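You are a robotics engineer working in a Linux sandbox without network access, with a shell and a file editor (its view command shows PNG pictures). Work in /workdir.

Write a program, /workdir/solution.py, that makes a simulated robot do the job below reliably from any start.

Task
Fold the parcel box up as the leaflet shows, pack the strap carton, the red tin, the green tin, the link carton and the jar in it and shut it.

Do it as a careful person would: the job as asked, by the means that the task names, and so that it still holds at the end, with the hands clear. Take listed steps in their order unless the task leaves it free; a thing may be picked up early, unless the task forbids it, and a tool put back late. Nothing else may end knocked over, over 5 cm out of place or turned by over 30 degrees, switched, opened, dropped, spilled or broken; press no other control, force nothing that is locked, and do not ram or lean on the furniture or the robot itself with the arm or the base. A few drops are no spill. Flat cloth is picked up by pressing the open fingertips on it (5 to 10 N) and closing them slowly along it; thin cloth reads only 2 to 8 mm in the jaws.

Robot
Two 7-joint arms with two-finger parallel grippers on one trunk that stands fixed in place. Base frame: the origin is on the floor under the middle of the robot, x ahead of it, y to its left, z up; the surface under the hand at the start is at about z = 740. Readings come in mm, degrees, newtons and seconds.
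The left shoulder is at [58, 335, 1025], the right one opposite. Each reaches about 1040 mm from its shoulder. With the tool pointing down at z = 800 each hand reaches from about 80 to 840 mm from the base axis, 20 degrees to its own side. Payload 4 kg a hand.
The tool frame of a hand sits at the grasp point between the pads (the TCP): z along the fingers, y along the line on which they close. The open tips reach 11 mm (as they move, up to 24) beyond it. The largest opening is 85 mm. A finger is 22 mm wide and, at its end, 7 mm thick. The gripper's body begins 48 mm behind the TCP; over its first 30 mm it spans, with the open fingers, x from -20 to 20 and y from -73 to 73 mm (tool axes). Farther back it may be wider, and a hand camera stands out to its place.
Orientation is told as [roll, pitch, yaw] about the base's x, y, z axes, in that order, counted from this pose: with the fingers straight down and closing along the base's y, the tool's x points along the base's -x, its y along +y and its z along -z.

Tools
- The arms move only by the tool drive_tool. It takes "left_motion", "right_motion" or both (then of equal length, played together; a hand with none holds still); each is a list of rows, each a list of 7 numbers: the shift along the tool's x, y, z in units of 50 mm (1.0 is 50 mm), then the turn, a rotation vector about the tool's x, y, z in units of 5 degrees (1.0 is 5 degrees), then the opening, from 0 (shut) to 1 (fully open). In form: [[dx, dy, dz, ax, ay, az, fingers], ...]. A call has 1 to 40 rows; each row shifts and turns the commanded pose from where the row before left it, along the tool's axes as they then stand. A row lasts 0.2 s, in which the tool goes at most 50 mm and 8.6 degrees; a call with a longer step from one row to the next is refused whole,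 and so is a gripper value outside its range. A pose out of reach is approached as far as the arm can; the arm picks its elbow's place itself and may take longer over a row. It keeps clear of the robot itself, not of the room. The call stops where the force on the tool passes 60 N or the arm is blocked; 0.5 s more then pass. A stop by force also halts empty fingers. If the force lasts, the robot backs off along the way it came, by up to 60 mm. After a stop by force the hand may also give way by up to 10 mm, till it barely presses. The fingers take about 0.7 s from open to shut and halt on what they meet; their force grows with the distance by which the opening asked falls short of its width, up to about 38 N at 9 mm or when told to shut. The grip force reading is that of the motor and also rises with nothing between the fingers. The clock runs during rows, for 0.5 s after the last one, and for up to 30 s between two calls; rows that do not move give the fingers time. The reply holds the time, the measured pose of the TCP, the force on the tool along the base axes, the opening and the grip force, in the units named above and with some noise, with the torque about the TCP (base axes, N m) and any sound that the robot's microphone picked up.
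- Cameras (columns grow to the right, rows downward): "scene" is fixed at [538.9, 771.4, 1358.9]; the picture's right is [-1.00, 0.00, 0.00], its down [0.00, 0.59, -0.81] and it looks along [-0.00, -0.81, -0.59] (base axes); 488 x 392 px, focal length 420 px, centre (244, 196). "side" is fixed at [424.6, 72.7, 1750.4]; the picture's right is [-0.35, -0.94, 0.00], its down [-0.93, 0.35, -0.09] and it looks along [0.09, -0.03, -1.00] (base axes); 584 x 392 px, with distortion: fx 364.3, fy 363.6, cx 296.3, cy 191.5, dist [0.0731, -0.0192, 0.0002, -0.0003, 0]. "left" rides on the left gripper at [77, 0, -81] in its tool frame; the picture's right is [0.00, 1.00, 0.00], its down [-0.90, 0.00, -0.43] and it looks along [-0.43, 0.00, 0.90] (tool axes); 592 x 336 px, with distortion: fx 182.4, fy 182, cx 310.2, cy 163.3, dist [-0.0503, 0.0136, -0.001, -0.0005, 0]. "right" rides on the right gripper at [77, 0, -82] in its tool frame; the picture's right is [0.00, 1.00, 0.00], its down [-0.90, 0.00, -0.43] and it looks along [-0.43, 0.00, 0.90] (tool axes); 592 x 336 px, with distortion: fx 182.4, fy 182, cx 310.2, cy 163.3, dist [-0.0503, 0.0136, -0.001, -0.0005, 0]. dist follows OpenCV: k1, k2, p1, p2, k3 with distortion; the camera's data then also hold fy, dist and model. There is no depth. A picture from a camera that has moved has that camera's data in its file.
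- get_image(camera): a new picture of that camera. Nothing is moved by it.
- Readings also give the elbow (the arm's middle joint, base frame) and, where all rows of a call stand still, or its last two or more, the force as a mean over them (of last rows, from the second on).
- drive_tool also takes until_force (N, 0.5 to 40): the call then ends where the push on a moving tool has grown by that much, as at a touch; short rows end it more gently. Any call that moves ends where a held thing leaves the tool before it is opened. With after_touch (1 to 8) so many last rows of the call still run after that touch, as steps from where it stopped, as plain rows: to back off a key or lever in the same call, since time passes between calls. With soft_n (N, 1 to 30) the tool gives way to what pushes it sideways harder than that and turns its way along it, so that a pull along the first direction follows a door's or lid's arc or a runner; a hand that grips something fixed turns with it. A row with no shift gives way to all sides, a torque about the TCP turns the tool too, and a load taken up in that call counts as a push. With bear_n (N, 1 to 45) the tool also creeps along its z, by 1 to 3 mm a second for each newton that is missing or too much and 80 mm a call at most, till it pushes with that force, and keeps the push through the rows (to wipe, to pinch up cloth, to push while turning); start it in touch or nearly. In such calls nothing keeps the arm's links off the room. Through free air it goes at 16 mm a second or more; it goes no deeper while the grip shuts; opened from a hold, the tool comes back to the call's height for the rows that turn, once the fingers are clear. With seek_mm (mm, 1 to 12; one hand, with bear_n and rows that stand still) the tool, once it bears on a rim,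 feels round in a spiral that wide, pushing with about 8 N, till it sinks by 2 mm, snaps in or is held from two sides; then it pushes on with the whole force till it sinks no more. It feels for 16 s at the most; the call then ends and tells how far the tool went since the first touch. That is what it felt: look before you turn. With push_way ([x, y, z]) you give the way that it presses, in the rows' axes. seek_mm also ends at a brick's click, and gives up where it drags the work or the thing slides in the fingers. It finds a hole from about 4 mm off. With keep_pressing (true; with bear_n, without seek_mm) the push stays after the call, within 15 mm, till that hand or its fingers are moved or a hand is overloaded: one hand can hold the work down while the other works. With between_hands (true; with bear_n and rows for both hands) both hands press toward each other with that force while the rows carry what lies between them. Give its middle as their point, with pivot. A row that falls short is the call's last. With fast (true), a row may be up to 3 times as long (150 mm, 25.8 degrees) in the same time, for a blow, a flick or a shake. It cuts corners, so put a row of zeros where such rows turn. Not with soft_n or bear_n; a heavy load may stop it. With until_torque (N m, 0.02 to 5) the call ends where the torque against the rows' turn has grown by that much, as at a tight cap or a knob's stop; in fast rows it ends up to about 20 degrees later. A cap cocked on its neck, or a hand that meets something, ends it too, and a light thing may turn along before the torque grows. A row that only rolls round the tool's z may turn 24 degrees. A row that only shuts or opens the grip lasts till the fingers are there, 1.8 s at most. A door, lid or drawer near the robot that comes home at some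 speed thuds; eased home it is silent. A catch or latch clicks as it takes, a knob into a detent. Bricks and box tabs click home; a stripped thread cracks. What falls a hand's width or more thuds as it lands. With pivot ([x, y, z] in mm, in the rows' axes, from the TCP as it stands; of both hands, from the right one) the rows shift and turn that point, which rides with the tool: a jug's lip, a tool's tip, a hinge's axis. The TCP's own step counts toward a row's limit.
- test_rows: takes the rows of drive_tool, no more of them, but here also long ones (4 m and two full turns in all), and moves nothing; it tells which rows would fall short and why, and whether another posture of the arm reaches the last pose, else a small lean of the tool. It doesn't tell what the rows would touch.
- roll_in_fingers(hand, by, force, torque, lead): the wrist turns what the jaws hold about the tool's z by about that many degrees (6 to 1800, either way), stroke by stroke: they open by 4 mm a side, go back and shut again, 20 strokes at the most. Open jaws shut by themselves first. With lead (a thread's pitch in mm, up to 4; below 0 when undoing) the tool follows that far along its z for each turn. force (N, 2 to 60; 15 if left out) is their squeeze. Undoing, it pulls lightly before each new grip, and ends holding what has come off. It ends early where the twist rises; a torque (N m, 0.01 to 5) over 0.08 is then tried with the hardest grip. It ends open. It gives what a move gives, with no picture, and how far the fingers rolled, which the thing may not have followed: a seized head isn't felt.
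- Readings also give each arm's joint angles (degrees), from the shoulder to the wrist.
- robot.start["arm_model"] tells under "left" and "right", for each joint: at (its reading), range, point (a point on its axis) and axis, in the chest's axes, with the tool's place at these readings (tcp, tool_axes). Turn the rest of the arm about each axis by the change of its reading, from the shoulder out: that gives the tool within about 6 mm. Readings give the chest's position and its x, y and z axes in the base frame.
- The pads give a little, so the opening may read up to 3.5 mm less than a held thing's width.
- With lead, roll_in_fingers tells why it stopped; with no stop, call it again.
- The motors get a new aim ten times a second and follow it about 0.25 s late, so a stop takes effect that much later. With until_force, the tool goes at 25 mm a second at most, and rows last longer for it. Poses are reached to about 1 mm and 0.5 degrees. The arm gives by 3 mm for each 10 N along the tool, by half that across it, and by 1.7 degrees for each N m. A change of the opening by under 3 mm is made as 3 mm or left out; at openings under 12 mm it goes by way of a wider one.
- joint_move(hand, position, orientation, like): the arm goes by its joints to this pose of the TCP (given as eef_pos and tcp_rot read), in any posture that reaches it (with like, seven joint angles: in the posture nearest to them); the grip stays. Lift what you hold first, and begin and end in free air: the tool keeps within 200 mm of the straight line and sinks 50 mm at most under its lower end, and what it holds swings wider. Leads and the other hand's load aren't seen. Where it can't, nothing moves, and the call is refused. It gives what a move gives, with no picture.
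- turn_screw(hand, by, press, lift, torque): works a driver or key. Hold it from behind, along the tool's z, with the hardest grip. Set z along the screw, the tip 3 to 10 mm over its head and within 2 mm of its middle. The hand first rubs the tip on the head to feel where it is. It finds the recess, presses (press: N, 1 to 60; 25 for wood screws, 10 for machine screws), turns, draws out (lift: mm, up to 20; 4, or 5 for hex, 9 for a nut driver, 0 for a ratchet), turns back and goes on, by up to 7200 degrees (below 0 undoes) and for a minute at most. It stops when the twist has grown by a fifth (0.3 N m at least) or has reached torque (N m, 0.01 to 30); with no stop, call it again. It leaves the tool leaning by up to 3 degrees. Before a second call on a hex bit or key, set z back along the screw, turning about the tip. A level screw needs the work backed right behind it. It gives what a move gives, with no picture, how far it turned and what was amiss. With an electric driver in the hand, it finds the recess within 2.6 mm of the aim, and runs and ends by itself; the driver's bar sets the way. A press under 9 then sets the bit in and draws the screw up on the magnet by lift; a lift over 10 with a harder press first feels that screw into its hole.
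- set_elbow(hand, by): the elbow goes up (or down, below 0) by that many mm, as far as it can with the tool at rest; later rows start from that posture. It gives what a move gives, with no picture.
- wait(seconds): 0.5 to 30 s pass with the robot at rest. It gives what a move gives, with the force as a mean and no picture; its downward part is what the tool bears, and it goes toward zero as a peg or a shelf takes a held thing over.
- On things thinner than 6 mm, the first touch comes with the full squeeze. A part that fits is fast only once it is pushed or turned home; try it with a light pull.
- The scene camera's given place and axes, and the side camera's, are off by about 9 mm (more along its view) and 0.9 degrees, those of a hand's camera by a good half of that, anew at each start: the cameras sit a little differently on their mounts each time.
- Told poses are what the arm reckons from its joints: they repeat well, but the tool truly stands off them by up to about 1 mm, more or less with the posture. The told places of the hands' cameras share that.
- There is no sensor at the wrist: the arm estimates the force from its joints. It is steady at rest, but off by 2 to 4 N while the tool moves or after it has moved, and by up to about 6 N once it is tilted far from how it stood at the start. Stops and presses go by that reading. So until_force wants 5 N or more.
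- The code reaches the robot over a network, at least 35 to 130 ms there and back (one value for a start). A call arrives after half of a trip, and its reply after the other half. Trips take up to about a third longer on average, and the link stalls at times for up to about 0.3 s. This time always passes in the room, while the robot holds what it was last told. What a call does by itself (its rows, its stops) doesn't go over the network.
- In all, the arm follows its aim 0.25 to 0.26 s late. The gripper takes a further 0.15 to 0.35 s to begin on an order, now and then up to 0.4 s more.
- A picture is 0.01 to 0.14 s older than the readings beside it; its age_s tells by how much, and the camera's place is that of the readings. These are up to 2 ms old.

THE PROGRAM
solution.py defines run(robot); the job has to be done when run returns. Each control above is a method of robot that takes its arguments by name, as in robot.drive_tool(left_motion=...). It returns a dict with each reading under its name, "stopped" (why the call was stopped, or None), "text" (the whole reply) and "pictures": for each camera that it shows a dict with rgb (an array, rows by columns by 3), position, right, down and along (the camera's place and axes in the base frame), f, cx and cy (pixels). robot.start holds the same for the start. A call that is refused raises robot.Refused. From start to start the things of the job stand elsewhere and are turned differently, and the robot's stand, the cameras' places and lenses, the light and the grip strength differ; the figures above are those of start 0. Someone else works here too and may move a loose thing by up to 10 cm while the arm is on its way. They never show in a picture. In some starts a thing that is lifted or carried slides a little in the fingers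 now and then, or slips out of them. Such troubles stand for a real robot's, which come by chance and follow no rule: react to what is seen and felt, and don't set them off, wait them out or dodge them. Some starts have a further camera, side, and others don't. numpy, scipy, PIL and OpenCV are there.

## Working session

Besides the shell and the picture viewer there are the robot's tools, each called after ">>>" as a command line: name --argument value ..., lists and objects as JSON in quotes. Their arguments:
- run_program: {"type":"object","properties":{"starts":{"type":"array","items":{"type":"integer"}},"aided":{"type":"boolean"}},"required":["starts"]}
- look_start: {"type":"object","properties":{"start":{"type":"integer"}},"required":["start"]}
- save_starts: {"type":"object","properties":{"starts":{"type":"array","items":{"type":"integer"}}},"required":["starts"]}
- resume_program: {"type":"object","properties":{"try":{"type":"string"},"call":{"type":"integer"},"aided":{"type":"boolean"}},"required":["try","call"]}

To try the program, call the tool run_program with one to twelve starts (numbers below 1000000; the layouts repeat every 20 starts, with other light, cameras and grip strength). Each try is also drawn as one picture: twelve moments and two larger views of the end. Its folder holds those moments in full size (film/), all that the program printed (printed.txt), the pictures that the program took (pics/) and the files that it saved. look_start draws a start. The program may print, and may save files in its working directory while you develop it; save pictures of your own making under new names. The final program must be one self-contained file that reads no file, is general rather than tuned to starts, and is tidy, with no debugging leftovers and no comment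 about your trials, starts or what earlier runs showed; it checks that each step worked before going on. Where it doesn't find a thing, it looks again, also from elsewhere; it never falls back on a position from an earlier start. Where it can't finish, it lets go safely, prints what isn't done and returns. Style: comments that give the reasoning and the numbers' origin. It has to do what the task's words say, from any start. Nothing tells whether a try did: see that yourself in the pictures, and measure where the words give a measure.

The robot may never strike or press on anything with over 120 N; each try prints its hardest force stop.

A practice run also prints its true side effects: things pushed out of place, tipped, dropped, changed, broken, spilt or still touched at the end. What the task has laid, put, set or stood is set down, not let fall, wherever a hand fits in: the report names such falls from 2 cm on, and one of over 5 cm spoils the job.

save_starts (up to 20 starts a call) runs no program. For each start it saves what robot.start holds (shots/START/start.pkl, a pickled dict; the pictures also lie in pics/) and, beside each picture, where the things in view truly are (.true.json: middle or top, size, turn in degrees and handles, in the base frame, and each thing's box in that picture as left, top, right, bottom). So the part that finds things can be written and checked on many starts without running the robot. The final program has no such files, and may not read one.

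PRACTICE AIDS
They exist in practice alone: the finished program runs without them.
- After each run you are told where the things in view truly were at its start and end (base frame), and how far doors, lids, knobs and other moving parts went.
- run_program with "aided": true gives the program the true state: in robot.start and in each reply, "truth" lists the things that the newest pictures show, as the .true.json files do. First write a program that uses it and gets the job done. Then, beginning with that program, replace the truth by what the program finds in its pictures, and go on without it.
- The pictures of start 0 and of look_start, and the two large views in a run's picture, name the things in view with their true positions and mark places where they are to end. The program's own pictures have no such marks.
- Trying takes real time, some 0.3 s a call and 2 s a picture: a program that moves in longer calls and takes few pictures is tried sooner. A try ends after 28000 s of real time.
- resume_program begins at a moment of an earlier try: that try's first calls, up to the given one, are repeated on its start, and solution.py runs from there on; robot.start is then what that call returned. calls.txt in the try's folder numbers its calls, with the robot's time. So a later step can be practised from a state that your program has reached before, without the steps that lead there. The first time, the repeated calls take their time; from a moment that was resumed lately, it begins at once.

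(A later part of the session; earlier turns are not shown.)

```bash
cd /workdir; sed -n 1010,1450p solution.py
```

```text
                    self.locate()
                    lost = False
                if step(*arguments, number):
                    return
            except (Hitch, self.rig.robot.Refused) as hitch:
                print(f"{what}: {hitch}")
                lost = True
        raise Hitch(f"{what} did not work")

    def begin(self, frame, waiting):
        """Takes the working hand to where it waits, clear of the place that the other will hold."""
        self.withdraw(frame.other)
        self.travel(frame.hand, waiting)

    def hold(self, hand, pose, force, bias=(0, 0, 0), height=None):
        """Sets a hand on the card and presses. bias loads it against the push that is to come."""
        pose = standing(pose)
        self.travel(hand, pose.but(Z * 5), height)
        self.rig.move(hand, pose.but(-Z * force / STIFFNESS), step=3, still=3)
        # A leaning hand is softer, so the rest of the way goes by the force that the first part gave.
        scale = force / max(self.rig.force(hand)[2], force / 2)
        self.rig.move(hand, pose.but(bias - Z * scale * force / STIFFNESS), step=3, still=2)
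        if self.rig.force(hand)[2] < 0.4 * force:
            raise Hitch("the holding hand found nothing to press on")
        self.drawn = float(np.linalg.norm(bias))     # till that push comes, the card has gone along

    def reaching_lean(self, frame, x, y):
        """The least lean toward its own side with which a hand reaches a spot on the table."""
        return next((tilt for tilt in range(0, 22, 2)
                     if self.rig.span(frame.hand, frame.pose(x, y, 0, 0, (tilt, 0))) < FARTHEST), 22)

    def pusher(self, frame, crease, outward, lean=0.0, flank=False):
        """Poses of the shut fingers by where their face is: how far out from a crease, and how high.

        The face is a finger's back, which takes least room but has a ledge 6 mm from the tip, or
        else the flat flank. The fingers lean in a little, so that this face meets the table.
        """
        camera = outward if flank else 0 if outward % 180 else frame.ahead

        def at(out, z):
            x, y, _ = np.array([*crease, 0]) + level(outward) * (out + (HALF_X if flank else HALF_Y))
            return standing(frame.pose(x, y, z, camera, (1, outward + 180), (lean, 0)))
        return at

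    def lift_edge(self, hand, at, depth, way, push, number):
        """Lifts a flat panel's edge along a way, given as (out, z, share of the push), and lets it down again.

        No finger gets under 3 mm card, but friction lifts an edge that is pushed inward, with push N.
        Tells whether the edge was still felt at the top.
        """
        outward, start = at(1, 0).tip - at(0, 0).tip, depth + self.drawn + 6 + 3 * (number % 3)
        self.travel(hand, at(start + 2, 6))
        self.rig.move(hand, at(start, -5), step=3, still=1)
        self.rig.move(hand, at(depth - 12, -5), step=4, still=2)
        preload = 12 * float(np.clip((push + 2 * number) / max(self.rig.force(hand) @ outward, 1), 1, push / 11))
        self.rig.move(hand, at(depth - preload, -4), step=4, still=1)
        self.rig.move(hand, *[at(out - preload * share, z) for out, z, share in way], step=4.5, still=1)
        felt = self.rig.lag(hand) @ outward > 2.5
        self.rig.wait(4)
        top = way[-1][1]
        self.rig.move(hand, at(depth - 6, top + 4), at(depth + 14, top - 4), step=10)
        return felt

    def bend_panel(self, hand, at, depth, angle):
        """Gets under a panel that stands off the table, bends it to an angle and lets it set."""
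        arm, scale = 0.72 * depth, depth / WALL
        self.rig.move(hand, at(depth + 8, 5), step=12)
        self.rig.move(hand, at(depth - 2, 6), at(30.5 * scale, 17 * scale), at(15.5 * scale, 25 * scale),
                      *[at(arm * cosd(a) - 1.5 * sind(a), 1.5 + arm * sind(a) + 1.5 * cosd(a))
                        for a in np.linspace(90, angle, 6)], step=4.5)
        self.rig.wait(SETTLE)
        self.rig.move(hand, at(0, depth), at(20, depth + 15), step=10)

    def crease(self, hand, name, at, depth, angle, number):
        """Folds a side, a wing or the flap while the other hand holds."""
        self.doubts[name] = (0, 120)
        if self.box.angles.get(name, 0) < 15:
            # Lifted to about 50 degrees, it springs back to about 25. The flap has the longest crease.
            self.lift_edge(hand, at, depth, [(depth * cosd(a), 0.3 + (depth - 7) * sind(a) + min(a / 3, 2), 1 - a / 120)
                                             for a in range(4, 49, 4)], 24 if name == "flap" else 19, number)
        else:
            self.travel(hand, at(depth + 8, depth))
        self.bend_panel(hand, at, depth, angle)
        self.box.angles[name] = KEEP * (angle - GIVE)

    def freest(self, frame, spots):
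        """The first of some spots for the fingers that has room around it, else the one with most."""
        room = self.room.clearance([frame.point(*spot) for spot in spots])
        return spots[int(np.argmax(np.minimum(room, 30)))]

    def hold_across(self, frame, x, y, bias=0.0):
        """The other hand presses with two fingertips, so that the card can't turn, leaning out of the way."""
        self.hold(frame.other, frame.pose(x, y, CARD, 0, (25, 180), gap=51), 34, bias * level(frame.way(0)))

    def fold_side(self, side, number):
        """Beyond about 140 degrees the ears meet the flat walls and bend back, so the side stops there."""
        if number:                                   # something may have been put in the fingers' way
            self.map_room()
        frame, name = Frame(self.box, side), ("side", side)
        _, y = self.freest(frame, [(165, y) for y in (0, -15, 15, -30, 30, -45, 45)])
        self.begin(frame, frame.pose(175, y, 130, frame.ahead))
        self.hold_across(frame, -45, y)
        self.crease(frame.hand, name, self.pusher(frame, (SIDE_X, y), 0), WALL, 160, number)
        self.doubts.update({(ear, side): (-45, 6) for ear in ("front ear", "back ear")})
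        self.locate()
        return self.box.angles[name] > 75

    def fold_ears(self, side, number):
        """The ears stand upright on the side; the fingers sweep each of them round, inward.

        They push low down and flat on: higher up they would tip the side in and jam the ear on the card.
        """
        frame = Frame(self.box, side)
        names = {-1: ("front ear", side), 1: ("back ear", side)}
        self.doubts = {**{name: (-45, 120) for name in names.values()}, ("side", side): (60, 105)}
        self.begin(frame, frame.pose(175, 0, 130, frame.ahead))
        self.hold_across(frame, -45, 0)
        for end, name in names.items():
            now = self.box.angles.get(name, 0)
            if now > 70:
                continue

            def at(a, z=8.0):
                along, behind = np.array([-sind(a), end * cosd(a)]), np.array([cosd(a), end * sind(a)])
                x, y = [SIDE_X, end * EAR_Y] + 36 * along + (HALF_X + CARD / 2) * behind
                return frame.pose(x, y, z, end * max(a, 0) + 180 * (end * sind(frame.ahead) < 0))
            first = min(now, -15) - 25               # the side's fold leaves the ears bent outward
            self.travel(frame.hand, at(first, 60), 70)
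            self.descend(frame.hand, at(first))
            self.rig.move(frame.hand, *[at(a) for a in np.linspace(first, 145, 20)], step=9)
            self.rig.wait(SETTLE)
            self.rig.move(frame.hand, *[at(a) for a in range(130, 69, -15)], at(70, 70), step=12)
            self.box.angles[name] = 87
        # The ears' sweep leaves the side leaning out; it stays where it is pushed, within a few degrees.
        square = self.pusher(frame, (SIDE_X, 0), 0)
        self.travel(frame.hand, square(25, 28), 70)
        self.rig.move(frame.hand, square(-0.5, 28), step=4, still=4)
        self.rig.move(frame.hand, square(25, 28), step=12)
        self.locate()
        return min(self.box.angles[name] for name in names.values()) > 65

    def plan_slide(self, ideal, spots, supported):
        """The best place near the ideal x to which the box slides without touching anything.

        spots need room for the fingers there, and the supported points must be on the table.
        """
        box, room = self.box, self.room
        rim = box.carry(RIM_PANEL, RIM_PLACE)
        rim = box.local(rim[rim[:, 2] < self.table + 30][::3])
        askew = wrap(2 * (box.yaw + 90)) / 2
        options = []
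        for turn in np.linspace(0, -askew, 1 + int(abs(askew) / 4)):
            for dx in range(-200, 201, 10):
                for dy in range(-140, 141, 20):
                    goal = box.but(shift=(dx, dy), turn=turn)
                    cost = (abs(goal.origin[0] - ideal) + 0.5 * abs(goal.origin[1]) + 3 * abs(askew + turn)
                            + 0.15 * np.hypot(dx, dy) + 20 * bool(dx or dy or turn)
                            + 20 * max(0, 15 - room.inside(goal.world([*supported, *spots])).min())
                            + 10 * max(0, 30 - room.clearance(goal.world(spots)).min())
                            + 2 * max(0, 35 - room.clearance(goal.world(rim)).min()))
                    options.append((cost, dx, dy, turn))
        # What already lies close to the card may stay so, but mustn't come closer.
        least = np.minimum(room.clearance(box.world(rim)) - 2, 8)
        for _, dx, dy, turn in sorted(options):
            way = [box.but(shift=(dx * t, dy * t), turn=turn * t).world(rim) for t in np.linspace(1, 0, 12, False)]
            if all(np.all(room.clearance(points) >= least) for points in way):
                return box.but(shift=(dx, dy), turn=turn)
        return box

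    def wall_grip(self, goal, places=(10, -20, 35)):
        """A hand to take the box by a side wall to another place or tilt, and its pose at each share of the way."""
        start, tilts = self.box, [box.angles.get("base", 0) for box in (self.box, goal)]
        shares = np.linspace(0, 1, 12)

        def frame(hand, t):
            return Frame.of(start.but(shift=(goal.origin - start.origin) * t, turn=(goal.yaw - start.yaw) * t), hand)

        def grip(hand, y, plumb, t, gap=0.0):
            """The hand tips along with the box, and stands plumb at one share of the way."""
            tilt, upright = np.interp((t, plumb), (0, 1), tilts)
            spot = Y * BASE_Y + turned(X, -tilt) @ (SIDE_X, y - BASE_Y, 22)
            return frame(hand, t).pose(*spot, frame(hand, t).ahead, (tilt - upright, 90), gap=gap)

        def merit(hand, y, plumb):
            """The outer finger needs room all the way, and the arm must reach; the one on the box's side does best."""
            room = self.room.clearance([frame(hand, t).point(SIDE_X + 20, y) for t in shares])
            spans = np.array([self.rig.span(hand, grip(hand, y, plumb, t)) for t in shares])
            return (min(room.min(), 26) - np.abs(spans - np.clip(spans, NEAREST + 15, FARTHEST)).max()
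                    + 0.02 * (SIGN[hand] * (start.origin[1] + goal.origin[1]) / 2 - abs(y - places[0]))
                    - abs(plumb - 0.5))
        best = max(product(HANDS, places, np.linspace(0, 1, 9)), key=lambda choice: merit(*choice))
        return best[0], partial(grip, *best)

    def take_wall(self, hand, grip):
        self.travel(hand, grip(0, 36).but(Z * 38))
        self.descend(hand, grip(0, 36))
        self.rig.move(hand, grip(0), still=4)

    def move_box(self, goal):
        hand, grip = self.wall_grip(goal)
        self.withdraw(OTHER[hand])
        self.take_wall(hand, grip)
        self.rig.move(hand, *map(grip, np.linspace(0.1, 1, 10)), step=10, still=1, laden=True)
        self.rig.move(hand, grip(1, 30), still=4)
        self.box = goal
        self.locate()

    def slide(self, ideal, spots, supported):
        """Slides the box to where the next steps are in reach."""
        self.map_room()
        goal = self.plan_slide(ideal, np.array(spots, float), np.array(supported, float))
        if np.linalg.norm(goal.origin - self.box.origin) > 5 or abs(goal.yaw - self.box.yaw) > 2:
            self.move_box(goal)
        return np.linalg.norm(self.box.origin - goal.origin) < 20

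    def facing(self):
        """Whether the front wall is toward the robot."""
        return sind(self.box.yaw) < 0

    def place_for_front(self, number):
        return self.slide(440 if self.facing() else 490, [(0, -182, 0)],
                          [(x, y, 0) for x in (-80, 80) for y in (-145, 110)]) or number

    def place_for_lid(self, number):
        return self.slide(410 if self.facing() else 560, [(-153, 189, 0), (153, 189, 0), (-40, 292, 0), (40, 292, 0)],
                          [(x, y, 0) for x in (-100, 100) for y in (-60, 260)]) or number

    def roll_front(self, frame):
        """Rolls the front wall, its top and the inner wall over the ears, and stays on the inner wall."""
        hand, lean = frame.hand, self.reaching_lean(frame, 0, -180)
        at = self.pusher(frame, (0, -BASE_Y), 270, lean, flank=True)
        self.begin(frame, at(105, 130))
        self.hold(frame.other, frame.pose(-15, 52, CARD, -30, (30, 150)), 30, -10 * level(frame.way(90)))
        if self.box.angles.get("front", 0) < 25:
            # A first lift curls the card, so that its edge then meets the fingers 15 mm from their tip.
            curl = [(90, 12, 1), (86, 26, 1), (79, 34, 0.8), (71, 41, 0.7)]
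            if not any(self.lift_edge(hand, at, -FRONT_EDGE - BASE_Y, curl, 19, number) for number in range(3)):
                raise Hitch("the card's edge did not come up")
            self.rig.move(hand, at(98, 1), step=12)
            # The edge then rides on the fingers' face, up and over. Pushed lower down, the front
            # wall would go past upright and lever the sides apart.
            way = [at(88 * cosd(a) - 12, 88 * sind(a) - 4.5 - a / 12) for a in np.linspace(4, 75, 13)]
            way += [at(-8, 78), at(-26, 76), at(-40, 64)]
        else:
            # Once it has been rolled and let go, it stays curled, with its edge some 65 mm up.
            self.travel(hand, at(75, 50))
            way = [at(35, 58), at(10, 64), at(-12, 64), at(-30, 58)]
        self.rig.move(hand, *way, standing(frame.pose(0, -33, 47, 270, (max(12, lean), 0))), step=5)
        here = self.rig.aim[frame.other]
        self.rig.move(frame.other, here.but(8 * level(frame.way(90)) - 14 * here.axes[:, 2]), step=20)
        self.rig.move(frame.other, here.but(-60 * level(frame.way(0)) + 120 * Z))

    def lock_front(self, frame):
        """One hand squeezes both walls together, which sets the tabs over their slots; the other presses."""
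        def pinch(y, z, gap):
            return frame.pose(-62, y, z, 180, (12, 180), gap=gap)

        def finger(x, y, z):
            return frame.pose(x, y, z, 270, (12, 0))
        # The inner finger first comes down close to the fold, which squares the narrow top and pushes
        # the ears down. Else the inner wall would bend over them and leave the tabs too high.
        self.travel(frame.other, pinch(-65.5, 62, 23))
        self.rig.move(frame.other, pinch(-65.5, 36, 23), step=3, still=2)
        self.rig.move(frame.hand, finger(0, -28, 36), finger(0, -26, 19), step=4)
        # The squeeze needs the lever of the wall's edge, and follows that edge down its arc.
        self.rig.move(frame.other, pinch(-62, 50, 30), pinch(-53, 50, 54), pinch(-53, 20, 54), step=8)
        self.rig.move(frame.other, pinch(-56, 14, 43), pinch(-59, 9, 32), pinch(-61, 8, 25), step=2, still=1)
        # The tabs may dig into the base on their way. With the base held down, the rising grip draws them clear.
        self.rig.move(frame.hand, finger(0, -22, 12), finger(0, -22, -9), step=6)
        self.rig.move(frame.other, pinch(-64, 9, 14), pinch(-65, 9, 0), step=2, still=4)
        for z in (14, 19, 24, 29):
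            if self.rig.gap(frame.other) > 12.5:
                self.rig.move(frame.other, pinch(-65, z, 0), step=2, still=5)
        self.rig.move(frame.other, pinch(-65, 9, 0), step=3)
        self.rig.move(frame.hand, finger(0, -24, 80), finger(35, -64, 80), step=15)
        self.hold(frame.hand, finger(35, -64, 47), 35, height=80)
        self.rig.move(frame.other, pinch(-65, 2, 0), step=3)
        self.rig.move(frame.other, pinch(-65, 9, 40), still=5)
        self.rig.move(frame.other, pinch(-65, 110, 40))

    def fold_front(self, number):
        if number and self.box.angles.get("front", 0) < 25:
            self.place_for_front(number)
        frame = Frame.of(self.box, self.nearer_hand(-120))
        self.doubts = {"front": (0, 90)}
        pressed = self.box.angles.get("front", 0) > 80
        if pressed:                                  # it stands, but a tab has not been heard to take
            self.withdraw(frame.other)
            for x in (58, -58):
                self.hold(frame.hand, frame.pose(x, -64, 46, 0), 38, height=70)
                self.lift(frame.hand)
        else:
            self.rig.clicks = 0
            self.roll_front(frame)
            self.lock_front(frame)
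            self.box.angles["front"] = 90 if self.rig.clicks else 50
        self.locate()
        if self.box.angles["front"] > 80 and (self.rig.clicks >= 2 or pressed):
            # Left free in later fits, a leaning wall would pass for a shifted box.
            self.locked = dict.fromkeys(["front", *(("side", side) for side in SIDES)], 89.5)
            self.box.angles.update(self.locked)
        return bool(self.locked)

    def lid_frame(self):
        """The frame of the hand that is nearer to the flap, and where along the flap it works."""
        frame = Frame.of(self.box, self.nearer_hand(FLAP_Y))
        x = next((x for x in (0, 20, 40) if not self.reaching_lean(frame, x, 292)), 55)
        return frame, x, self.reaching_lean(frame, x, 292)

    def crease_back(self, number):
        """One hand holds the back wall down while the other tips the base up, to break that crease in.

        A crease is softer once it has been bent. Lifted by the lid, the lid's own might give first.
        """
        if number:
            self.tip_box(False)
            self.place_for_lid(number)
        self.doubts.update(back=(0, 45), base=(0, 45))
        hand, grip = self.wall_grip(self.box.but({"base": 54}), (-20, 0))
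        frame = Frame.of(self.box, hand)
        self.begin(frame, grip(0, 36).but(Z * 110))
        self.hold(frame.other, frame.pose(0, BASE_Y + 15, CARD, 0, (26, 180), (8, 90)), 36)
        self.take_wall(hand, grip)
        self.rig.move(hand, *map(grip, np.linspace(0.1, 1, 10)), step=8, laden=True)
        self.rig.wait(SETTLE)
        self.rig.move(hand, *map(grip, (0.9, 0.8, 0.7, 0.6, 0.5)), step=10, laden=True)
        self.lift(frame.other)
        self.rig.move(frame.other, self.rig.aim[frame.other].but(z=self.table + 140))
        self.rig.move(hand, *map(grip, (0.4, 0.3, 0.2, 0.1, 0)), step=10, still=1, laden=True)
        self.rig.move(hand, grip(0, 30), still=4)
        self.box.angles.update(back=23, lid=0)
        self.ceiling = 150.0
        self.locate()
        return self.box.angles["back"] > 12

    def raise_back(self, number):
        """Gets behind the lid's far edge and pushes the back wall upright."""
        if not self.tip_box(False):
            return False
        self.doubts.update(back=(0, 90), lid=(-9, 45))
        frame, x, lean = self.lid_frame()
        self.begin(frame, frame.pose(x, FLAP_Y, self.ceiling, 90, (lean, 0)))
        self.hold(frame.other, frame.pose(x - 10, -25, CARD, 0, (25, 180)), 30)
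        self.swing_lid(frame, x, lean, 15, LID + TUCK)     # the lid's own crease springs by that much
        self.locate()
        return self.box.angles["back"] > 35

    def tipped(self):
        return self.box.angles.get("base", 0) > 12

    def tip_box(self, over, number=0):
        """Tips the box over onto its back wall, or back onto its base. It rests in either pose."""
        self.doubts["base"] = (0, 60)
        if self.tipped() != over:
            self.ceiling = 215.0
            # Under the weight of the raised base the back wall's crease opens by 4 degrees.
            back = self.box.angles["back"] + (-4 if over else 4)
            self.move_box(self.box.but({"back": back, "base": over * back}))
        if not self.tipped():
            self.box.angles["base"] = 0
        self.ceiling = 150.0 if self.tipped() else 215.0
        return self.tipped() == over

    def lay_lid(self, number):
        """Only on the table can the lid be held for a fold, so the box is tipped back for the wings and the flap."""
        if not self.tip_box(True):
            raise Hitch("the box did not stay on its back wall")
        if number:
            self.place_for_lid(number)

    def fold_wing(self, side, number):
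        self.lay_lid(number)
        frame, name = Frame(self.box, side), ("wing", side)
        self.outlooks = across(150)
        _, y = self.freest(frame, [(153, y) for y in (189, 178, 200, 168, 210)])
        self.begin(frame, frame.pose(165, y, 130, frame.ahead))
        self.hold_across(frame, -30, y, 5)
        self.crease(frame.hand, name, self.pusher(frame, (WING_X, y), 0), TUCK, 162 + 3 * number, number)
        self.locate()
        return self.box.angles[name] > 84

    def fold_flap(self, number):
        """The flap is left short of square: its spring against the front wall keeps the lid shut."""
        self.lay_lid(number)
        frame, x, lean = self.lid_frame()
        at = self.pusher(frame, (x, FLAP_Y), 90, lean, flank=True)
        self.outlooks = across(FLAP_Y + 60 * sind(self.box.yaw))     # the camera then stands over the crease
        self.begin(frame, at(TUCK + 7, 130))
        self.hold(frame.other, frame.pose(x - 10, 145, CARD, 20, (30, 200)), 42, 8 * level(frame.way(90)))
        self.crease(frame.hand, "flap", at, TUCK, 114 + 2 * number, number)
        self.locate()
        return self.box.angles["flap"] > 58

    def hold_corner(self, frame):
        """The other hand presses on a front corner, where the lid and its wings pass it."""
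        self.hold(frame.other, frame.pose(-110, -61, 40.5, 180, (20, 180)), 22)

    @staticmethod
    def on_lid(back, lid, out=LID):
        """y and z of the point on the lid's outer face that lies out mm from its crease."""
        both = back + lid
        return (BASE_Y + WALL * cosd(back) + out * cosd(both) + CARD / 2 * sind(both),
                CARD / 2 + WALL * sind(back) + out * sind(both) - CARD / 2 * cosd(both))

    def swing_lid(self, frame, x, lean, lid, edge=LID):
        """Pushes the back wall upright and the lid on to an angle, lets both set and eases off."""
        def at(y, z):
            # The camera's side of the fingers is straight for 70 mm, so the lid's edge slides along it.
            return frame.pose(x, y + HALF_X, z, 90, (1.5, 270), (lean, 0))
        now = self.box.angles["back"], self.box.angles["lid"]
        y, z = self.on_lid(*now, edge)
        self.travel(frame.hand, at(min(y + 28, BASE_Y + WALL + edge + 12), max(z - 40, 8)))
        # The fingers rise faster than the lid's edge: friction then pulls the lid straight, not crooked.
        way = [at(y, z - below) for back, below in zip(np.linspace(now[0], 90, 7), np.linspace(36, 10, 7))
               for y, z in [self.on_lid(back, now[1] + 6, edge)] if z - below > 8]
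        over = [at(*self.on_lid(90, a, edge - 12)) for a in sorted({25, 45, lid}) if now[1] + 10 < a <= lid]
        self.rig.move(frame.hand, *way, *over, step=8)
        self.rig.wait(SETTLE)
        self.box.angles.update(back=KEEP * 90, lid=KEEP * lid)
        away = [at(*self.on_lid(back, KEEP * lid, edge - 12)) for back in (85, 70, 55, 42)]
        self.rig.move(frame.hand, *over[-2::-1], *away, away[-1].but(z=self.table + self.ceiling), step=10)

    def fold(self):
        for side in SIDES:
            self.attempt("folding a side", self.fold_side, side)
        for side in SIDES[::-1]:
            self.attempt("folding two ears", self.fold_ears, side)
        self.attempt("sliding the box", self.place_for_front)
        self.attempt("folding the front", self.fold_front)
        self.attempt("sliding the box", self.place_for_lid)
        self.attempt("creasing the back wall", self.crease_back)
        self.attempt("raising the back wall", self.raise_back)
        for side in SIDES:
            self.attempt("folding a wing", self.fold_wing, side)
        self.attempt("folding the flap", self.fold_flap)
        self.attempt("standing the box on its base", self.tip_box, False)


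# ---------------------------------------------------------------------------------------------
# Packing and shutting.
# ---------------------------------------------------------------------------------------------
```

```bash
cd /workdir; sed -n 1450,1900p solution.py
```

```text
# ---------------------------------------------------------------------------------------------
BITE = 14.0                              # the fingertips go this far down from a standing thing's top
SQUEEZE = 12.0                           # asked that much narrower than a thing, the grip is at its hardest
CARRY = 58.0                             # a carried thing's foot: 13 mm over the walls, in case it slides
HOVER = 75.0                             # the fingertips' height for a close look
PITCHES = (0, -15, 15, -30, 30)          # of a hand that takes a tilted thing, or lays it down


def cheapest(options):
    return min(options, key=lambda option: option[0])


def astride(tip, camera, pitch, gap):
    """A hand that is pitched about the line on which its fingers close."""
    return Pose(tip, camera, pitch * level(camera), gap)


def hull(pose):
    """Points on the lowest faces of the fingers, of their links, of the gripper's body and of the camera.

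    The gap between the fingertips counts too: a wall in it would be gripped along with the thing.
    """
    tips = tip_length(pose.gap)
    points = [(x, s * (pose.gap / 2 + out), tips - up) for x in np.linspace(-11, 11, 5) for s in SIDES
              for out, up in ((0, 0), (6, 0), (13, 6), (13, 20), (15, 34), (24, 45))]
    points += [(x, y * pose.gap, tips) for x in (-11, 0, 11) for y in np.linspace(-0.4, 0.4, 11)]
    points += [(x, y, -48) for x in (-20, 20) for y in np.linspace(-73, 73, 7)]
    points += [(x, y, -70) for x in (-35, 50, 75, 100) for y in (-30, 0, 30)]
    return pose.tcp + np.array(points) @ pose.axes.T


def headroom(pose, obstacles):
    """How close a hand passes to any of some points on its way straight down to a pose."""
    apart = hull(pose)[:, None] - obstacles
    apart[..., 2] = np.maximum(apart[..., 2], 0)
    return np.linalg.norm(apart, axis=-1).min()


def sight(pose, point, obstacles):
    """How close the hand camera's line of sight to a point passes to any of some points above that one."""
    ray = pose.tcp + pose.axes @ [CAMERA_OUT, 0, tip_length(0) - CAMERA_UP] - point
    apart = obstacles[obstacles[:, 2] > point[2] + 10] - point
    return np.linalg.norm(apart - np.outer(np.clip(apart @ ray / (ray @ ray), 0, 1), ray), axis=1).min()


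class Packer(Folder):
    """Packs the things and shuts the lid."""

    def __init__(self, rig):
        super().__init__(rig)
        self.views, self.overviews = [], 0
        self.packed = {}                             # the solids of the things in the box, in its frame
        self.handled = {}                            # where the fingers last had to do with a thing
        self.place = None                            # where in the box the thing in hand is to go
        self.tried = []                              # thing, hand and axes of each grip at a fallen thing

    def overview(self):
        """Pictures of the table all round the box; each time they are taken from somewhat other places."""
        self.views, self.overviews = [], self.overviews + 1
        aside = self.overviews % 3 - 1
        for hand in HANDS:
            self.withdraw(OTHER[hand])
            # From this height the fingertips clear the standing leaflets, which are 265 mm high.
            self.views += [self.look(hand, (x, SIGN[hand] * (y - 50 * abs(aside))),
                                     SIGN[hand] * (camera + 40 * aside), 400)
                           for x, y, camera in ((300, 260, 0), (620, 300, -45), (700, 220, 45))]
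        self.room = Room(self.views, self.box)

    def look_in(self, hand):
        """A picture from over the box, which also brings the box's place up to date."""
        self.withdraw(OTHER[hand])
        view = self.look(hand, self.box.world((0, -20, 0)), 0, self.ceiling + CAMERA_UP)
        box, share = self.read([view])
        if share > 0.9:
            self.box = box
        else:
            self.locate()
        return view

    def free_place(self, thing):
        """A thing's place in the box, moved aside if one that was packed before lies within 6 mm of it."""
        def cost(shift):
            overlap = max([thing.inset(solid - (*thing.place + shift, 0), thing.turn).max() + 6
                           for solid in self.packed.values()] + [0])
            return 3 * overlap + np.linalg.norm(shift)
        return thing.place + min((np.array([x, y]) for x in range(-8, 9, 2) for y in range(-8, 9, 2)), key=cost)

    def in_box(self, thing, hand):
        """The middle and axes of a thing that stands in its place, else None."""
        view = self.look_in(hand)
        misfit, foot, yaw = thing.spot(view, self.box.world((*self.place, CARD)), 30, alone=False)
        return thing.upright(foot, yaw) if misfit < 1 and self.settled(thing, *thing.upright(foot, yaw)) else None

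    def settled(self, thing, middle, axes, slack=0.0):
        """Whether a thing lies flat on the box's floor, near enough to its place to leave room for the others."""
        *spot, z = self.box.local(middle)
        aslant = (thing.length - thing.width) / 2 * abs(axes[:, 0] @ level(self.box.yaw + thing.turn + 90))
        return (max(np.linalg.norm(spot - self.place), aslant) < 8 + slack and thing.askew(axes) < 15
                and z - thing.extent(axes, Z) / 2 < CARD + 8)

    def find(self, thing, afresh):
        """Where a thing stands on the table, as well as the overview tells."""
        for again in range(3):
            if again or afresh or not self.views:
                self.overview()
            misfit, foot, yaw = cheapest(thing.spot(view, np.array([*view.eye[:2], self.table]), 340)
                                         for view in self.views)
            if misfit < 0.75:                        # stricter than the close look: there is more to mistake
                return foot, yaw
        raise Hitch("it was not found")

    def track(self, thing, number):
        """Looks all round the place where a thing was last handled for how it lies now, else gives None."""
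        last, others = self.handled[thing], [self.box.world(solid) for solid in self.packed.values()]
        self.overview()
        hand, turn = "left" if last[1] > 0 else "right", 20 * (number % 3 - 1)
        self.withdraw(OTHER[hand])
        grid = Grid((*last[:2], self.table + 20), 300, 2.0)
        evidence = thing.evidence(self.look(hand, last, 2 * turn, 400), grid, self.box, others)
        # A patch of its colour and size stands out; one that has fallen seldom gets further than 100 mm.
        small, large = (cv2.GaussianBlur(evidence, (0, 0), thing.width / part) for part in (8, 2.5))
        score = small - 0.5 * large - np.linalg.norm(grid.points() - last, axis=-1) / 400
        score[self.room.inside(grid.points()) < 0] = -9
        obstacles = self.obstacles()
        for _ in range(3):
            spot = grid.place(*np.unravel_index(np.argmax(score), score.shape))
            score[np.linalg.norm(grid.points() - spot, axis=-1) < 35] = -9
            hand, views = "left" if spot[1] > 0 else "right", []
            self.withdraw(OTHER[hand])
            for camera in range(turn - 150, 171, 60):
                pose = self.rig.in_reach(hand, Pose(spot + Z * HOVER, camera, gap=80))
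                if headroom(pose, obstacles) > 12 and self.room.clearance(hull(pose), tall=True).min() > 15:
                    self.rig.fly(hand, pose, self.table + self.ceiling, still=3)
                    views.append(self.picture(hand))
            if len(views) > 1 and (lying := thing.trace(views, spot, self.box, others)):
                return lying
        return None

    def obstacles(self):
        return np.concatenate([self.box.carry(RIM_PANEL, RIM_PLACE), *map(self.box.world, self.packed.values())])

    def berth(self, thing, flip, pitch, height, gap):
        """The hand with a thing in its place; height is that of the fingertips over the box's floor."""
        return astride(self.box.world((*self.place, CARD + height)), self.box.yaw + thing.turn + flip, pitch, gap)

    def awkwardness(self, hand, pose, obstacles):
        """What speaks against bringing a hand down to a pose: its reach, the wrist's roll, what is in its way."""
        spans = [self.rig.span(hand, pose.but(Z * z)) for z in (0, HOVER)]
        roll = abs(wrap(pose.camera - heading(pose.wrist - self.rig.shoulder[hand])))
        fingers = pose.tip + np.outer(SIDES, pose.axes[:, 1]) * (pose.gap / 2 + 10)
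        room = headroom(pose, obstacles)
        return (20 * max(0, NEAREST - min(spans), max(spans) - FARTHEST) + 0.03 * roll + max(0, roll - 140)
                + 2 * max(0, 12 - room) + 40 * max(0, 5 - room) + max(0, 14 - self.room.clearance(fingers).min()) ** 2
                + 3 * max(0, 15 - self.room.clearance(hull(pose), tall=True).min()))

    def plan(self, thing, foot, yaw):
        """For a standing thing: the hand, the camera's heading at it, its flip in the box, and the pitch in both."""
        obstacles, height, options = self.obstacles(), thing.height - BITE, []
        for hand in HANDS:
            for pitch in (0, -7, 7, -14, 14):
                put, flip = min((self.awkwardness(hand, self.berth(thing, flip, pitch, height, thing.width + 10),
                                                  obstacles), flip) for flip in (0, 180))
                for camera in range(0, 360, 15) if thing.round else (yaw, yaw + 180):
                    grip = astride(foot + Z * height, camera, pitch, thing.width + 24)
                    hidden = 3 * max(0, 30 - sight(grip.but(z=self.table + HOVER), foot + Z * thing.height, obstacles))
                    options.append((put + self.awkwardness(hand, grip, obstacles) + hidden + 2 * abs(pitch)
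                                    + 30 * (SIGN[hand] * foot[1] < 0), hand, camera, flip, pitch))
        return min(options)[1:]

    def seize(self, hand, thing, grip, width):
        """Comes down astride a thing and grips it."""
        self.handled[thing] = grip.tip
        self.descend(hand, grip, 8)
        # Lying askew, it may turn in the grip till its narrowest side is between the fingers.
        narrowest = width if thing.round else min(width, thing.height)
        self.rig.move(hand, grip.but(gap=width).opened(narrowest - SQUEEZE), still=6)
        if not self.holds(hand) or self.rig.gap(hand) > width + 4:
            raise Hitch("the fingers missed it")

    def holds(self, hand):
        """The pads give, so the gap may read up to 3.5 mm narrower than the thing."""
        return self.rig.gap(hand) > self.rig.aim[hand].gap + SQUEEZE - 5

    def pick(self, thing, foot, yaw):
        """Grips a thing that stands on the table, after a close look. Gives the hand and how it is to be put."""
        height = thing.height - BITE
        for _ in range(TRIES):
            hand, camera, flip, pitch = self.plan(thing, foot, yaw)
            self.withdraw(OTHER[hand])
            self.lift(hand)
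            self.travel(hand, astride(foot + Z * HOVER, camera, pitch, thing.width + 24))
            self.rig.wait(0.5)
            view, expected = self.picture(hand), (foot, yaw)
            misfit, foot, yaw = thing.spot(view, foot, 130)
            if misfit > 1:
                raise Hitch("it is no longer where it was")
            foot, yaw = thing.measure(view, foot, yaw)
            turn = 0 if thing.round else wrap(2 * (yaw - expected[1])) / 2
            if np.linalg.norm(foot - expected[0]) < 12 and abs(turn) < 12:
                break
        grip = astride(foot + Z * height, camera + turn, pitch, thing.width + 24)
        self.rig.move(hand, grip.but(z=foot[2] + thing.height + 30))
        self.seize(hand, thing, grip, thing.width)
        return hand, (flip, pitch, height, thing.width), height

    def grips(self, thing, middle, axes):
        """The ways to take hold of a thing as it lies: (what speaks against it, hand, pose, width)."""
        if not thing.round:                          # across its most level sides, but a long one not by its ends
            ways = sorted(axes.T[thing.length > 60:], key=lambda axis: abs(axis[2]))
            closings = [heading(axis) for axis in ways if abs(axis[2]) < abs(ways[0][2]) + 0.3]
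        elif thing.askew(axes) > 15:                 # a tilted can has one level diameter
            closings = [heading(axes[:, 2]) + 90]
        else:
            closings = range(0, 180, 15)
        obstacles = self.obstacles()
        for hand, closing, side, pitch in product(HANDS, closings, (-90, 90), PITCHES):
            camera, width, options = closing + side, thing.extent(axes, level(closing)), []
            # The fingertips go 2 mm past its middle, if need be a little to one side or less deep.
            for shift in np.array([(0, 0, 0), (-5, 0, 0), (5, 0, 0), (0, -3, 0), (0, 3, 0), (0, 0, 4), (0, 0, 7)]):
                grip = astride(middle + turned(Z, camera) @ shift - 2 * Z, camera, pitch, width + 12)
                cost = np.abs(shift) @ (1, 2, 2) + 0.2 * abs(pitch) + 3 * max(0, width - thing.width)
                options.append((cost + self.awkwardness(hand, grip, obstacles), hand, grip, width))
            cost, hand, grip, width = cheapest(options)
            # A grip that has failed would likely do so again.
            repeats = sum(old[:2] == (thing, hand) and np.abs(old[2] - grip.axes).max() < 0.2 for old in self.tried)
            yield cost + 40 * repeats, hand, grip, width

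    def retrieve(self, thing, middle, axes):
        """Grips a thing as it lies. Pitched one way here and the other in the box, the hand turns it nearly flat."""
        obstacles, options = self.obstacles(), []
        for (cost, hand, grip, width), flip, pitch in product(self.grips(thing, middle, axes), (0, 180), PITCHES):
            turn = self.berth(thing, flip, pitch, 0, width).axes @ grip.axes.T
            height = thing.extent(turn @ axes, Z) / 2 + (turn @ (grip.tip - middle))[2]
            askew = thing.askew(turn @ axes)         # let go under about 50 degrees, each thing lies down flat
            options.append((cost + askew + 10 * max(0, askew - 40) + 0.2 * abs(pitch),
                            hand, grip, (flip, pitch, height, width)))
        _, hand, grip, put = cheapest(
            (cost + self.awkwardness(hand, self.berth(thing, *put[:3], put[3] + 10), obstacles), hand, grip, put)
            for cost, hand, grip, put in sorted(options, key=lambda option: option[0])[:200])
        if headroom(grip, obstacles) < 3:
            self.draw_out(thing, middle, axes, obstacles)
            raise Hitch("there was no room for the fingers")
        self.tried.append((thing, hand, grip.axes))
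        self.withdraw(OTHER[hand])
        self.lift(hand)
        self.travel(hand, grip.but(Z * (thing.extent(axes, Z) / 2 + 25)))
        self.seize(hand, thing, grip, put[3])
        return hand, put, max(grip.tip[2] - self.table, put[2])

    def draw_out(self, thing, middle, axes, obstacles):
        """Moves a thing that lies hard by the walls to where there is room, while the other hand holds the box."""
        frame, solid = Frame(self.box, 1 if self.box.local(middle)[0] > 0 else -1), thing.solid(middle, axes)
        around = (obstacles - middle)[obstacles[:, 2] > middle[2], :2]
        way = max(map(level, range(0, 360, 10)), key=lambda way: np.linalg.norm(around - 25 * way[:2], axis=1).min())
        top = Pose(solid[solid[:, 2] > solid[:, 2].max() - 3].mean(0), frame.way(0))
        self.handled[thing] = middle
        self.begin(frame, top.but(z=self.table + self.ceiling))
        self.hold_corner(frame)
        if top.tip[2] > self.table + WALL + 8:       # it stands out over the walls, and is pushed from behind
            start, stroke = top.but(-38 * way, z=self.table + WALL + 5), 55 * way
            self.descend(frame.hand, start.but(z=top.tip[2] + 15))
        else:                                        # it is drawn along by the fingertips' friction
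            self.descend(frame.hand, top.but(Z * 8))
            self.rig.move(frame.hand, top.but(-Z * 10), step=3, until_force=6)
            start, stroke = self.rig.pose(frame.hand).but(-Z * 6 / STIFFNESS), 25 * way
        self.rig.move(frame.hand, start, start.but(stroke), step=3)
        self.rig.move(frame.hand, start.but(stroke + Z * 40), step=10)

    def carry(self, hand, goal, hang):
        """Takes what hangs that far under the fingertips to above a pose, low and round the open lid."""
        height = self.table + CARRY + hang

        def detour(pose):
            x, y, _ = self.box.local(pose.tip)
            wide = np.copysign(max(abs(x), WING_X + 75), x)
            corners = [(x, y, 0), (wide, y, 0), (wide, 0, 0)] if y > 40 and abs(x) + y > 190 else [(x, y, 0)]
            return [Pose([*self.box.world(corner)[:2], height], pose.camera, pose.lean, pose.gap) for corner in corners]
        if self.rig.aim[hand].tip[2] < height + 10:
            out = detour(self.rig.aim[hand])
            self.rig.move(hand, out[0], step=15, laden=True)
            self.rig.move(hand, *out, step=25, laden=True)
        back = detour(goal)[::-1]
        self.rig.fly(hand, back[0], self.rig.aim[hand].tip[2], step=25, laden=True)
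        self.rig.move(hand, *back, step=25, still=3, laden=True)
        if not self.holds(hand):
            raise Hitch("it slipped out")

    def set_down(self, hand, goal):
        """Lowers a held thing till it stands, and lets go."""
        self.rig.move(hand, goal.but(z=self.rig.aim[hand].tip[2]), laden=True)
        self.rig.move(hand, goal.but(-8 * Z), step=5, until_force=7, laden=True)
        here = self.rig.pose(hand)
        # One that slid in the fingers stands early too, but by less than any thing is high.
        if here.tip[2] > goal.tip[2] + 15:
            raise Hitch("it came down on something")
        here = here.opened(self.rig.gap(hand) + 12)
        self.rig.move(hand, here, still=5)
        self.rig.move(hand, here.but(z=self.table + HOVER + 20), step=15)

    def bring(self, thing, hand, put, hang):
        """Sets a held thing in its place. If that fails with it still in the fingers, it is put back."""
        source = self.rig.aim[hand]

        def goal():
            return self.berth(thing, *put).opened(source.gap)
        try:
            self.carry(hand, goal(), hang)
            # A picture from this close can't place the box, but it shows whether it is still there.
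            box, share = self.read([self.picture(hand)])
            if share < 0.8 or np.linalg.norm(box.origin - self.box.origin) + 2 * abs(box.yaw - self.box.yaw) > 6:
                self.look_in(hand)
                self.withdraw(OTHER[hand])
                self.carry(hand, goal(), hang)
            self.set_down(hand, goal())
        except Hitch:
            if self.holds(hand):
                self.withdraw(OTHER[hand])
                self.carry(hand, source, hang)
                self.set_down(hand, source)
            raise
        finally:
            self.handled[thing] = self.rig.aim[hand].tip

    def stow(self, thing, number):
        """Finds a thing, takes it to its place and looks whether it is there."""
        self.place = self.free_place(thing)
        # Now and then the whole table is searched instead, in case something else was taken for it.
        lying = thing in self.handled and number % 4 and self.track(thing, number)
        if not (lying and self.settled(thing, *lying, slack=np.clip(3 * number - 6, 0, 12))):
            hand, put, hang = self.retrieve(thing, *lying) if lying else self.pick(thing, *self.find(thing, number))
            self.bring(thing, hand, put, hang)
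            lying = self.in_box(thing, hand)
        if lying:
            self.packed[thing] = self.box.local(thing.solid(*lying))
        return bool(lying)

    def tilt_lid(self, frame):
        """Sets the crease between the back wall and the lid, which then rests at about 35 degrees."""
        lean = self.reaching_lean(frame, -15, 235)
        self.begin(frame, frame.pose(-15, 200, self.ceiling, 90, (lean, 0)))
        self.hold_corner(frame)
        self.swing_lid(frame, -15, lean, 64)
        self.locate()

    @staticmethod
    def straddle(frame, front, back, z, lean=0.0):
        """The hand over the lid, by the y of both fingertips and the back one's height. A lean lowers the front one."""
        gap = (back - front) / cosd(lean)
        return frame.pose(0, (front + back) / 2, z - gap / 2 * sind(lean), 0, (lean, 270), gap=gap)

    def lower_lid(self, frame):
        """The back finger brings the lid down to about 25 degrees, with the front one before the flap."""
        def behind(back, lid, out):
            y, z = self.on_lid(back, lid, out)
            return self.straddle(frame, y - STROKE, y, z + 3)
        back, lid = self.box.angles["back"], self.box.angles["lid"]
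        # The finger slides toward the crease as the lid comes down, so that the other passes the flap.
        way = [behind(back - 14, lid - 6, 112).but(z=behind(back, lid, 108).tip[2])]
        way += [behind(b, max(a, lid + 3), out) for b, a, out in (
            (back + 10, 38, 112), (80, 38, 110), (90, 40, 100), (90, 50, 88), (90, 60, 76), (90, 68, 66))]
        if self.ajar() < 25:                         # the flap stands on the front wall
            way = [behind(90, 68, 66)]
        self.begin(frame, way[0].but(z=self.table + self.ceiling))
        self.hold_corner(frame)
        self.descend(frame.hand, way[0])
        self.rig.move(frame.hand, *way, step=8)

    def guide_flap(self, frame, deepest):
        """The front finger bends the flap in and guides it behind the wall like a shoehorn. Tells if it went in.

        As far as the arm reaches, the finger leans away from the flap's crease, which would jam on it.
        """
        lean = next((tilt for tilt in (12, 8, 4)
                     if self.rig.span(frame.hand, self.straddle(frame, deepest, 6, 72, tilt)) < FARTHEST + 8), 0)
        for front, z, share in ((-69, 72, 0), (-61, 72, 0.5), (deepest, 72, 1), (deepest, 62, 1),
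                                (deepest - 4, 57, 0.67), (-69, 53, 0)):
            self.rig.move(frame.hand, self.straddle(frame, front, 6, z, share * lean), step=3, still=2)
        return self.rig.lag(frame.hand)[2] < 4       # inside, it holds the hand up by 2 mm; on the wall, by 6

    def tuck_flap(self, frame):
        """Shuts the lid with its flap behind the front wall, whose inner face is at y = -61."""
        def span(*place):
            return self.straddle(frame, *place)
        self.lower_lid(frame)
        if any(self.guide_flap(frame, deepest) for deepest in (-51.5, -48, -55)):
            self.rig.move(frame.hand, span(-75, 6, 53), span(-75, 6, 44), step=3, until_force=15)
            # The lid creeps open until its wings have snapped past the back ears. That takes about
            # 8 N at its edge, so the finger goes there low enough to keep the flap in.
            self.rig.move(frame.hand, span(-75, 6, 57), span(-82, -42, 60), step=6, still=3)
            self.rig.move(frame.hand, span(-82, -42, 38), step=3, until_force=20)
            self.rig.wait(SETTLE)
        here = self.rig.aim[frame.hand]
        self.rig.move(frame.hand, here.but(Z * 20), here.but(z=self.table + 160), step=8)
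        self.box.angles.update(back=88, lid=90)
        self.doubts["flap"] = (30, 120)
        self.locate()

    def press_lid(self, frame):
        """Presses the lid's edge home, a little past level."""
        self.withdraw(frame.other)
        self.travel(frame.hand, frame.pose(0, -45, 90, 0), 110)
        self.rig.move(frame.hand, frame.pose(0, -45, 43, 0), step=3, until_force=20)
        self.rig.wait(SETTLE)
        self.rig.move(frame.hand, frame.pose(0, -45, 70, 0), step=4)
        self.box.angles.update(back=88, lid=92)
        self.locate()

    def ajar(self):
        """The lid's angle to the level. It is 15 degrees when the flap's edge stands on the front wall."""
        return 180 - self.box.angles["back"] - self.box.angles["lid"]

    def shut(self, number):
        self.doubts.update(back=(24, 96), lid=(-9, 99))
        self.outlooks = across(20) + [(250, 0, 0)]   # only a slanting view shows a lid that is ajar
        if self.box.angles["lid"] < 25:
            self.tilt_lid(Frame.of(self.box, self.nearer_hand()))
        if self.ajar() > 12:
            self.tuck_flap(Frame.of(self.box, self.nearer_hand()))
        if self.ajar() <= 12:
            self.press_lid(Frame.of(self.box, self.nearer_hand()))
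        return self.ajar() < 6

    def place_for_packing(self, number):
        """The raised lid mustn't come to hang over a thing, or close beside it."""
        return self.slide(540, [(x, y, 0) for x in (-120, -60, 0, 60, 120) for y in (90, 130)],
                          [(x, y, 0) for x in (-100, 100) for y in (-60, 90)]) or number

    def pack(self):
        if self.box.origin[0] > 575:                 # the front wall is on the far side, at the end of the reach
            self.attempt("sliding the box", self.place_for_packing)
        for thing in THINGS:
            # Getting back a thing that has slipped may take several goes.
            self.attempt("packing the " + thing.name, self.stow, thing, tries=2 * TRIES)
        self.attempt("shutting the lid", self.shut)


def run(robot):
    job = Packer(Rig(robot))
    stages = {"finding the blank": job.survey, "folding the box": job.fold, "packing and shutting it": job.pack}
    try:
        for stage in list(stages):
            stages[stage]()
            del stages[stage]
    except Exception as trouble:                     # whatever it was, the hands must still come clear
        print(f"Gave up: {trouble}. Not done: {', '.join(stages)}.")
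    for hand in HANDS:
        try:
            job.withdraw(hand)
        except (Hitch, robot.Refused) as hitch:
            print(f"The {hand} hand could not be taken clear: {hitch}")
```

```bash
cd /workdir/runs/149_start116; ls; grep -n -i "limit\|stop" calls.txt | cut -c1-260 | head -20; head -3 calls.txt | cut -c1-300
```

```text
calls.txt
film
film.png
pics
printed.txt
solution.py
1 2.1 s joint_move
2 8.6 s drive_tool
3 14.8 s drive_tool
```

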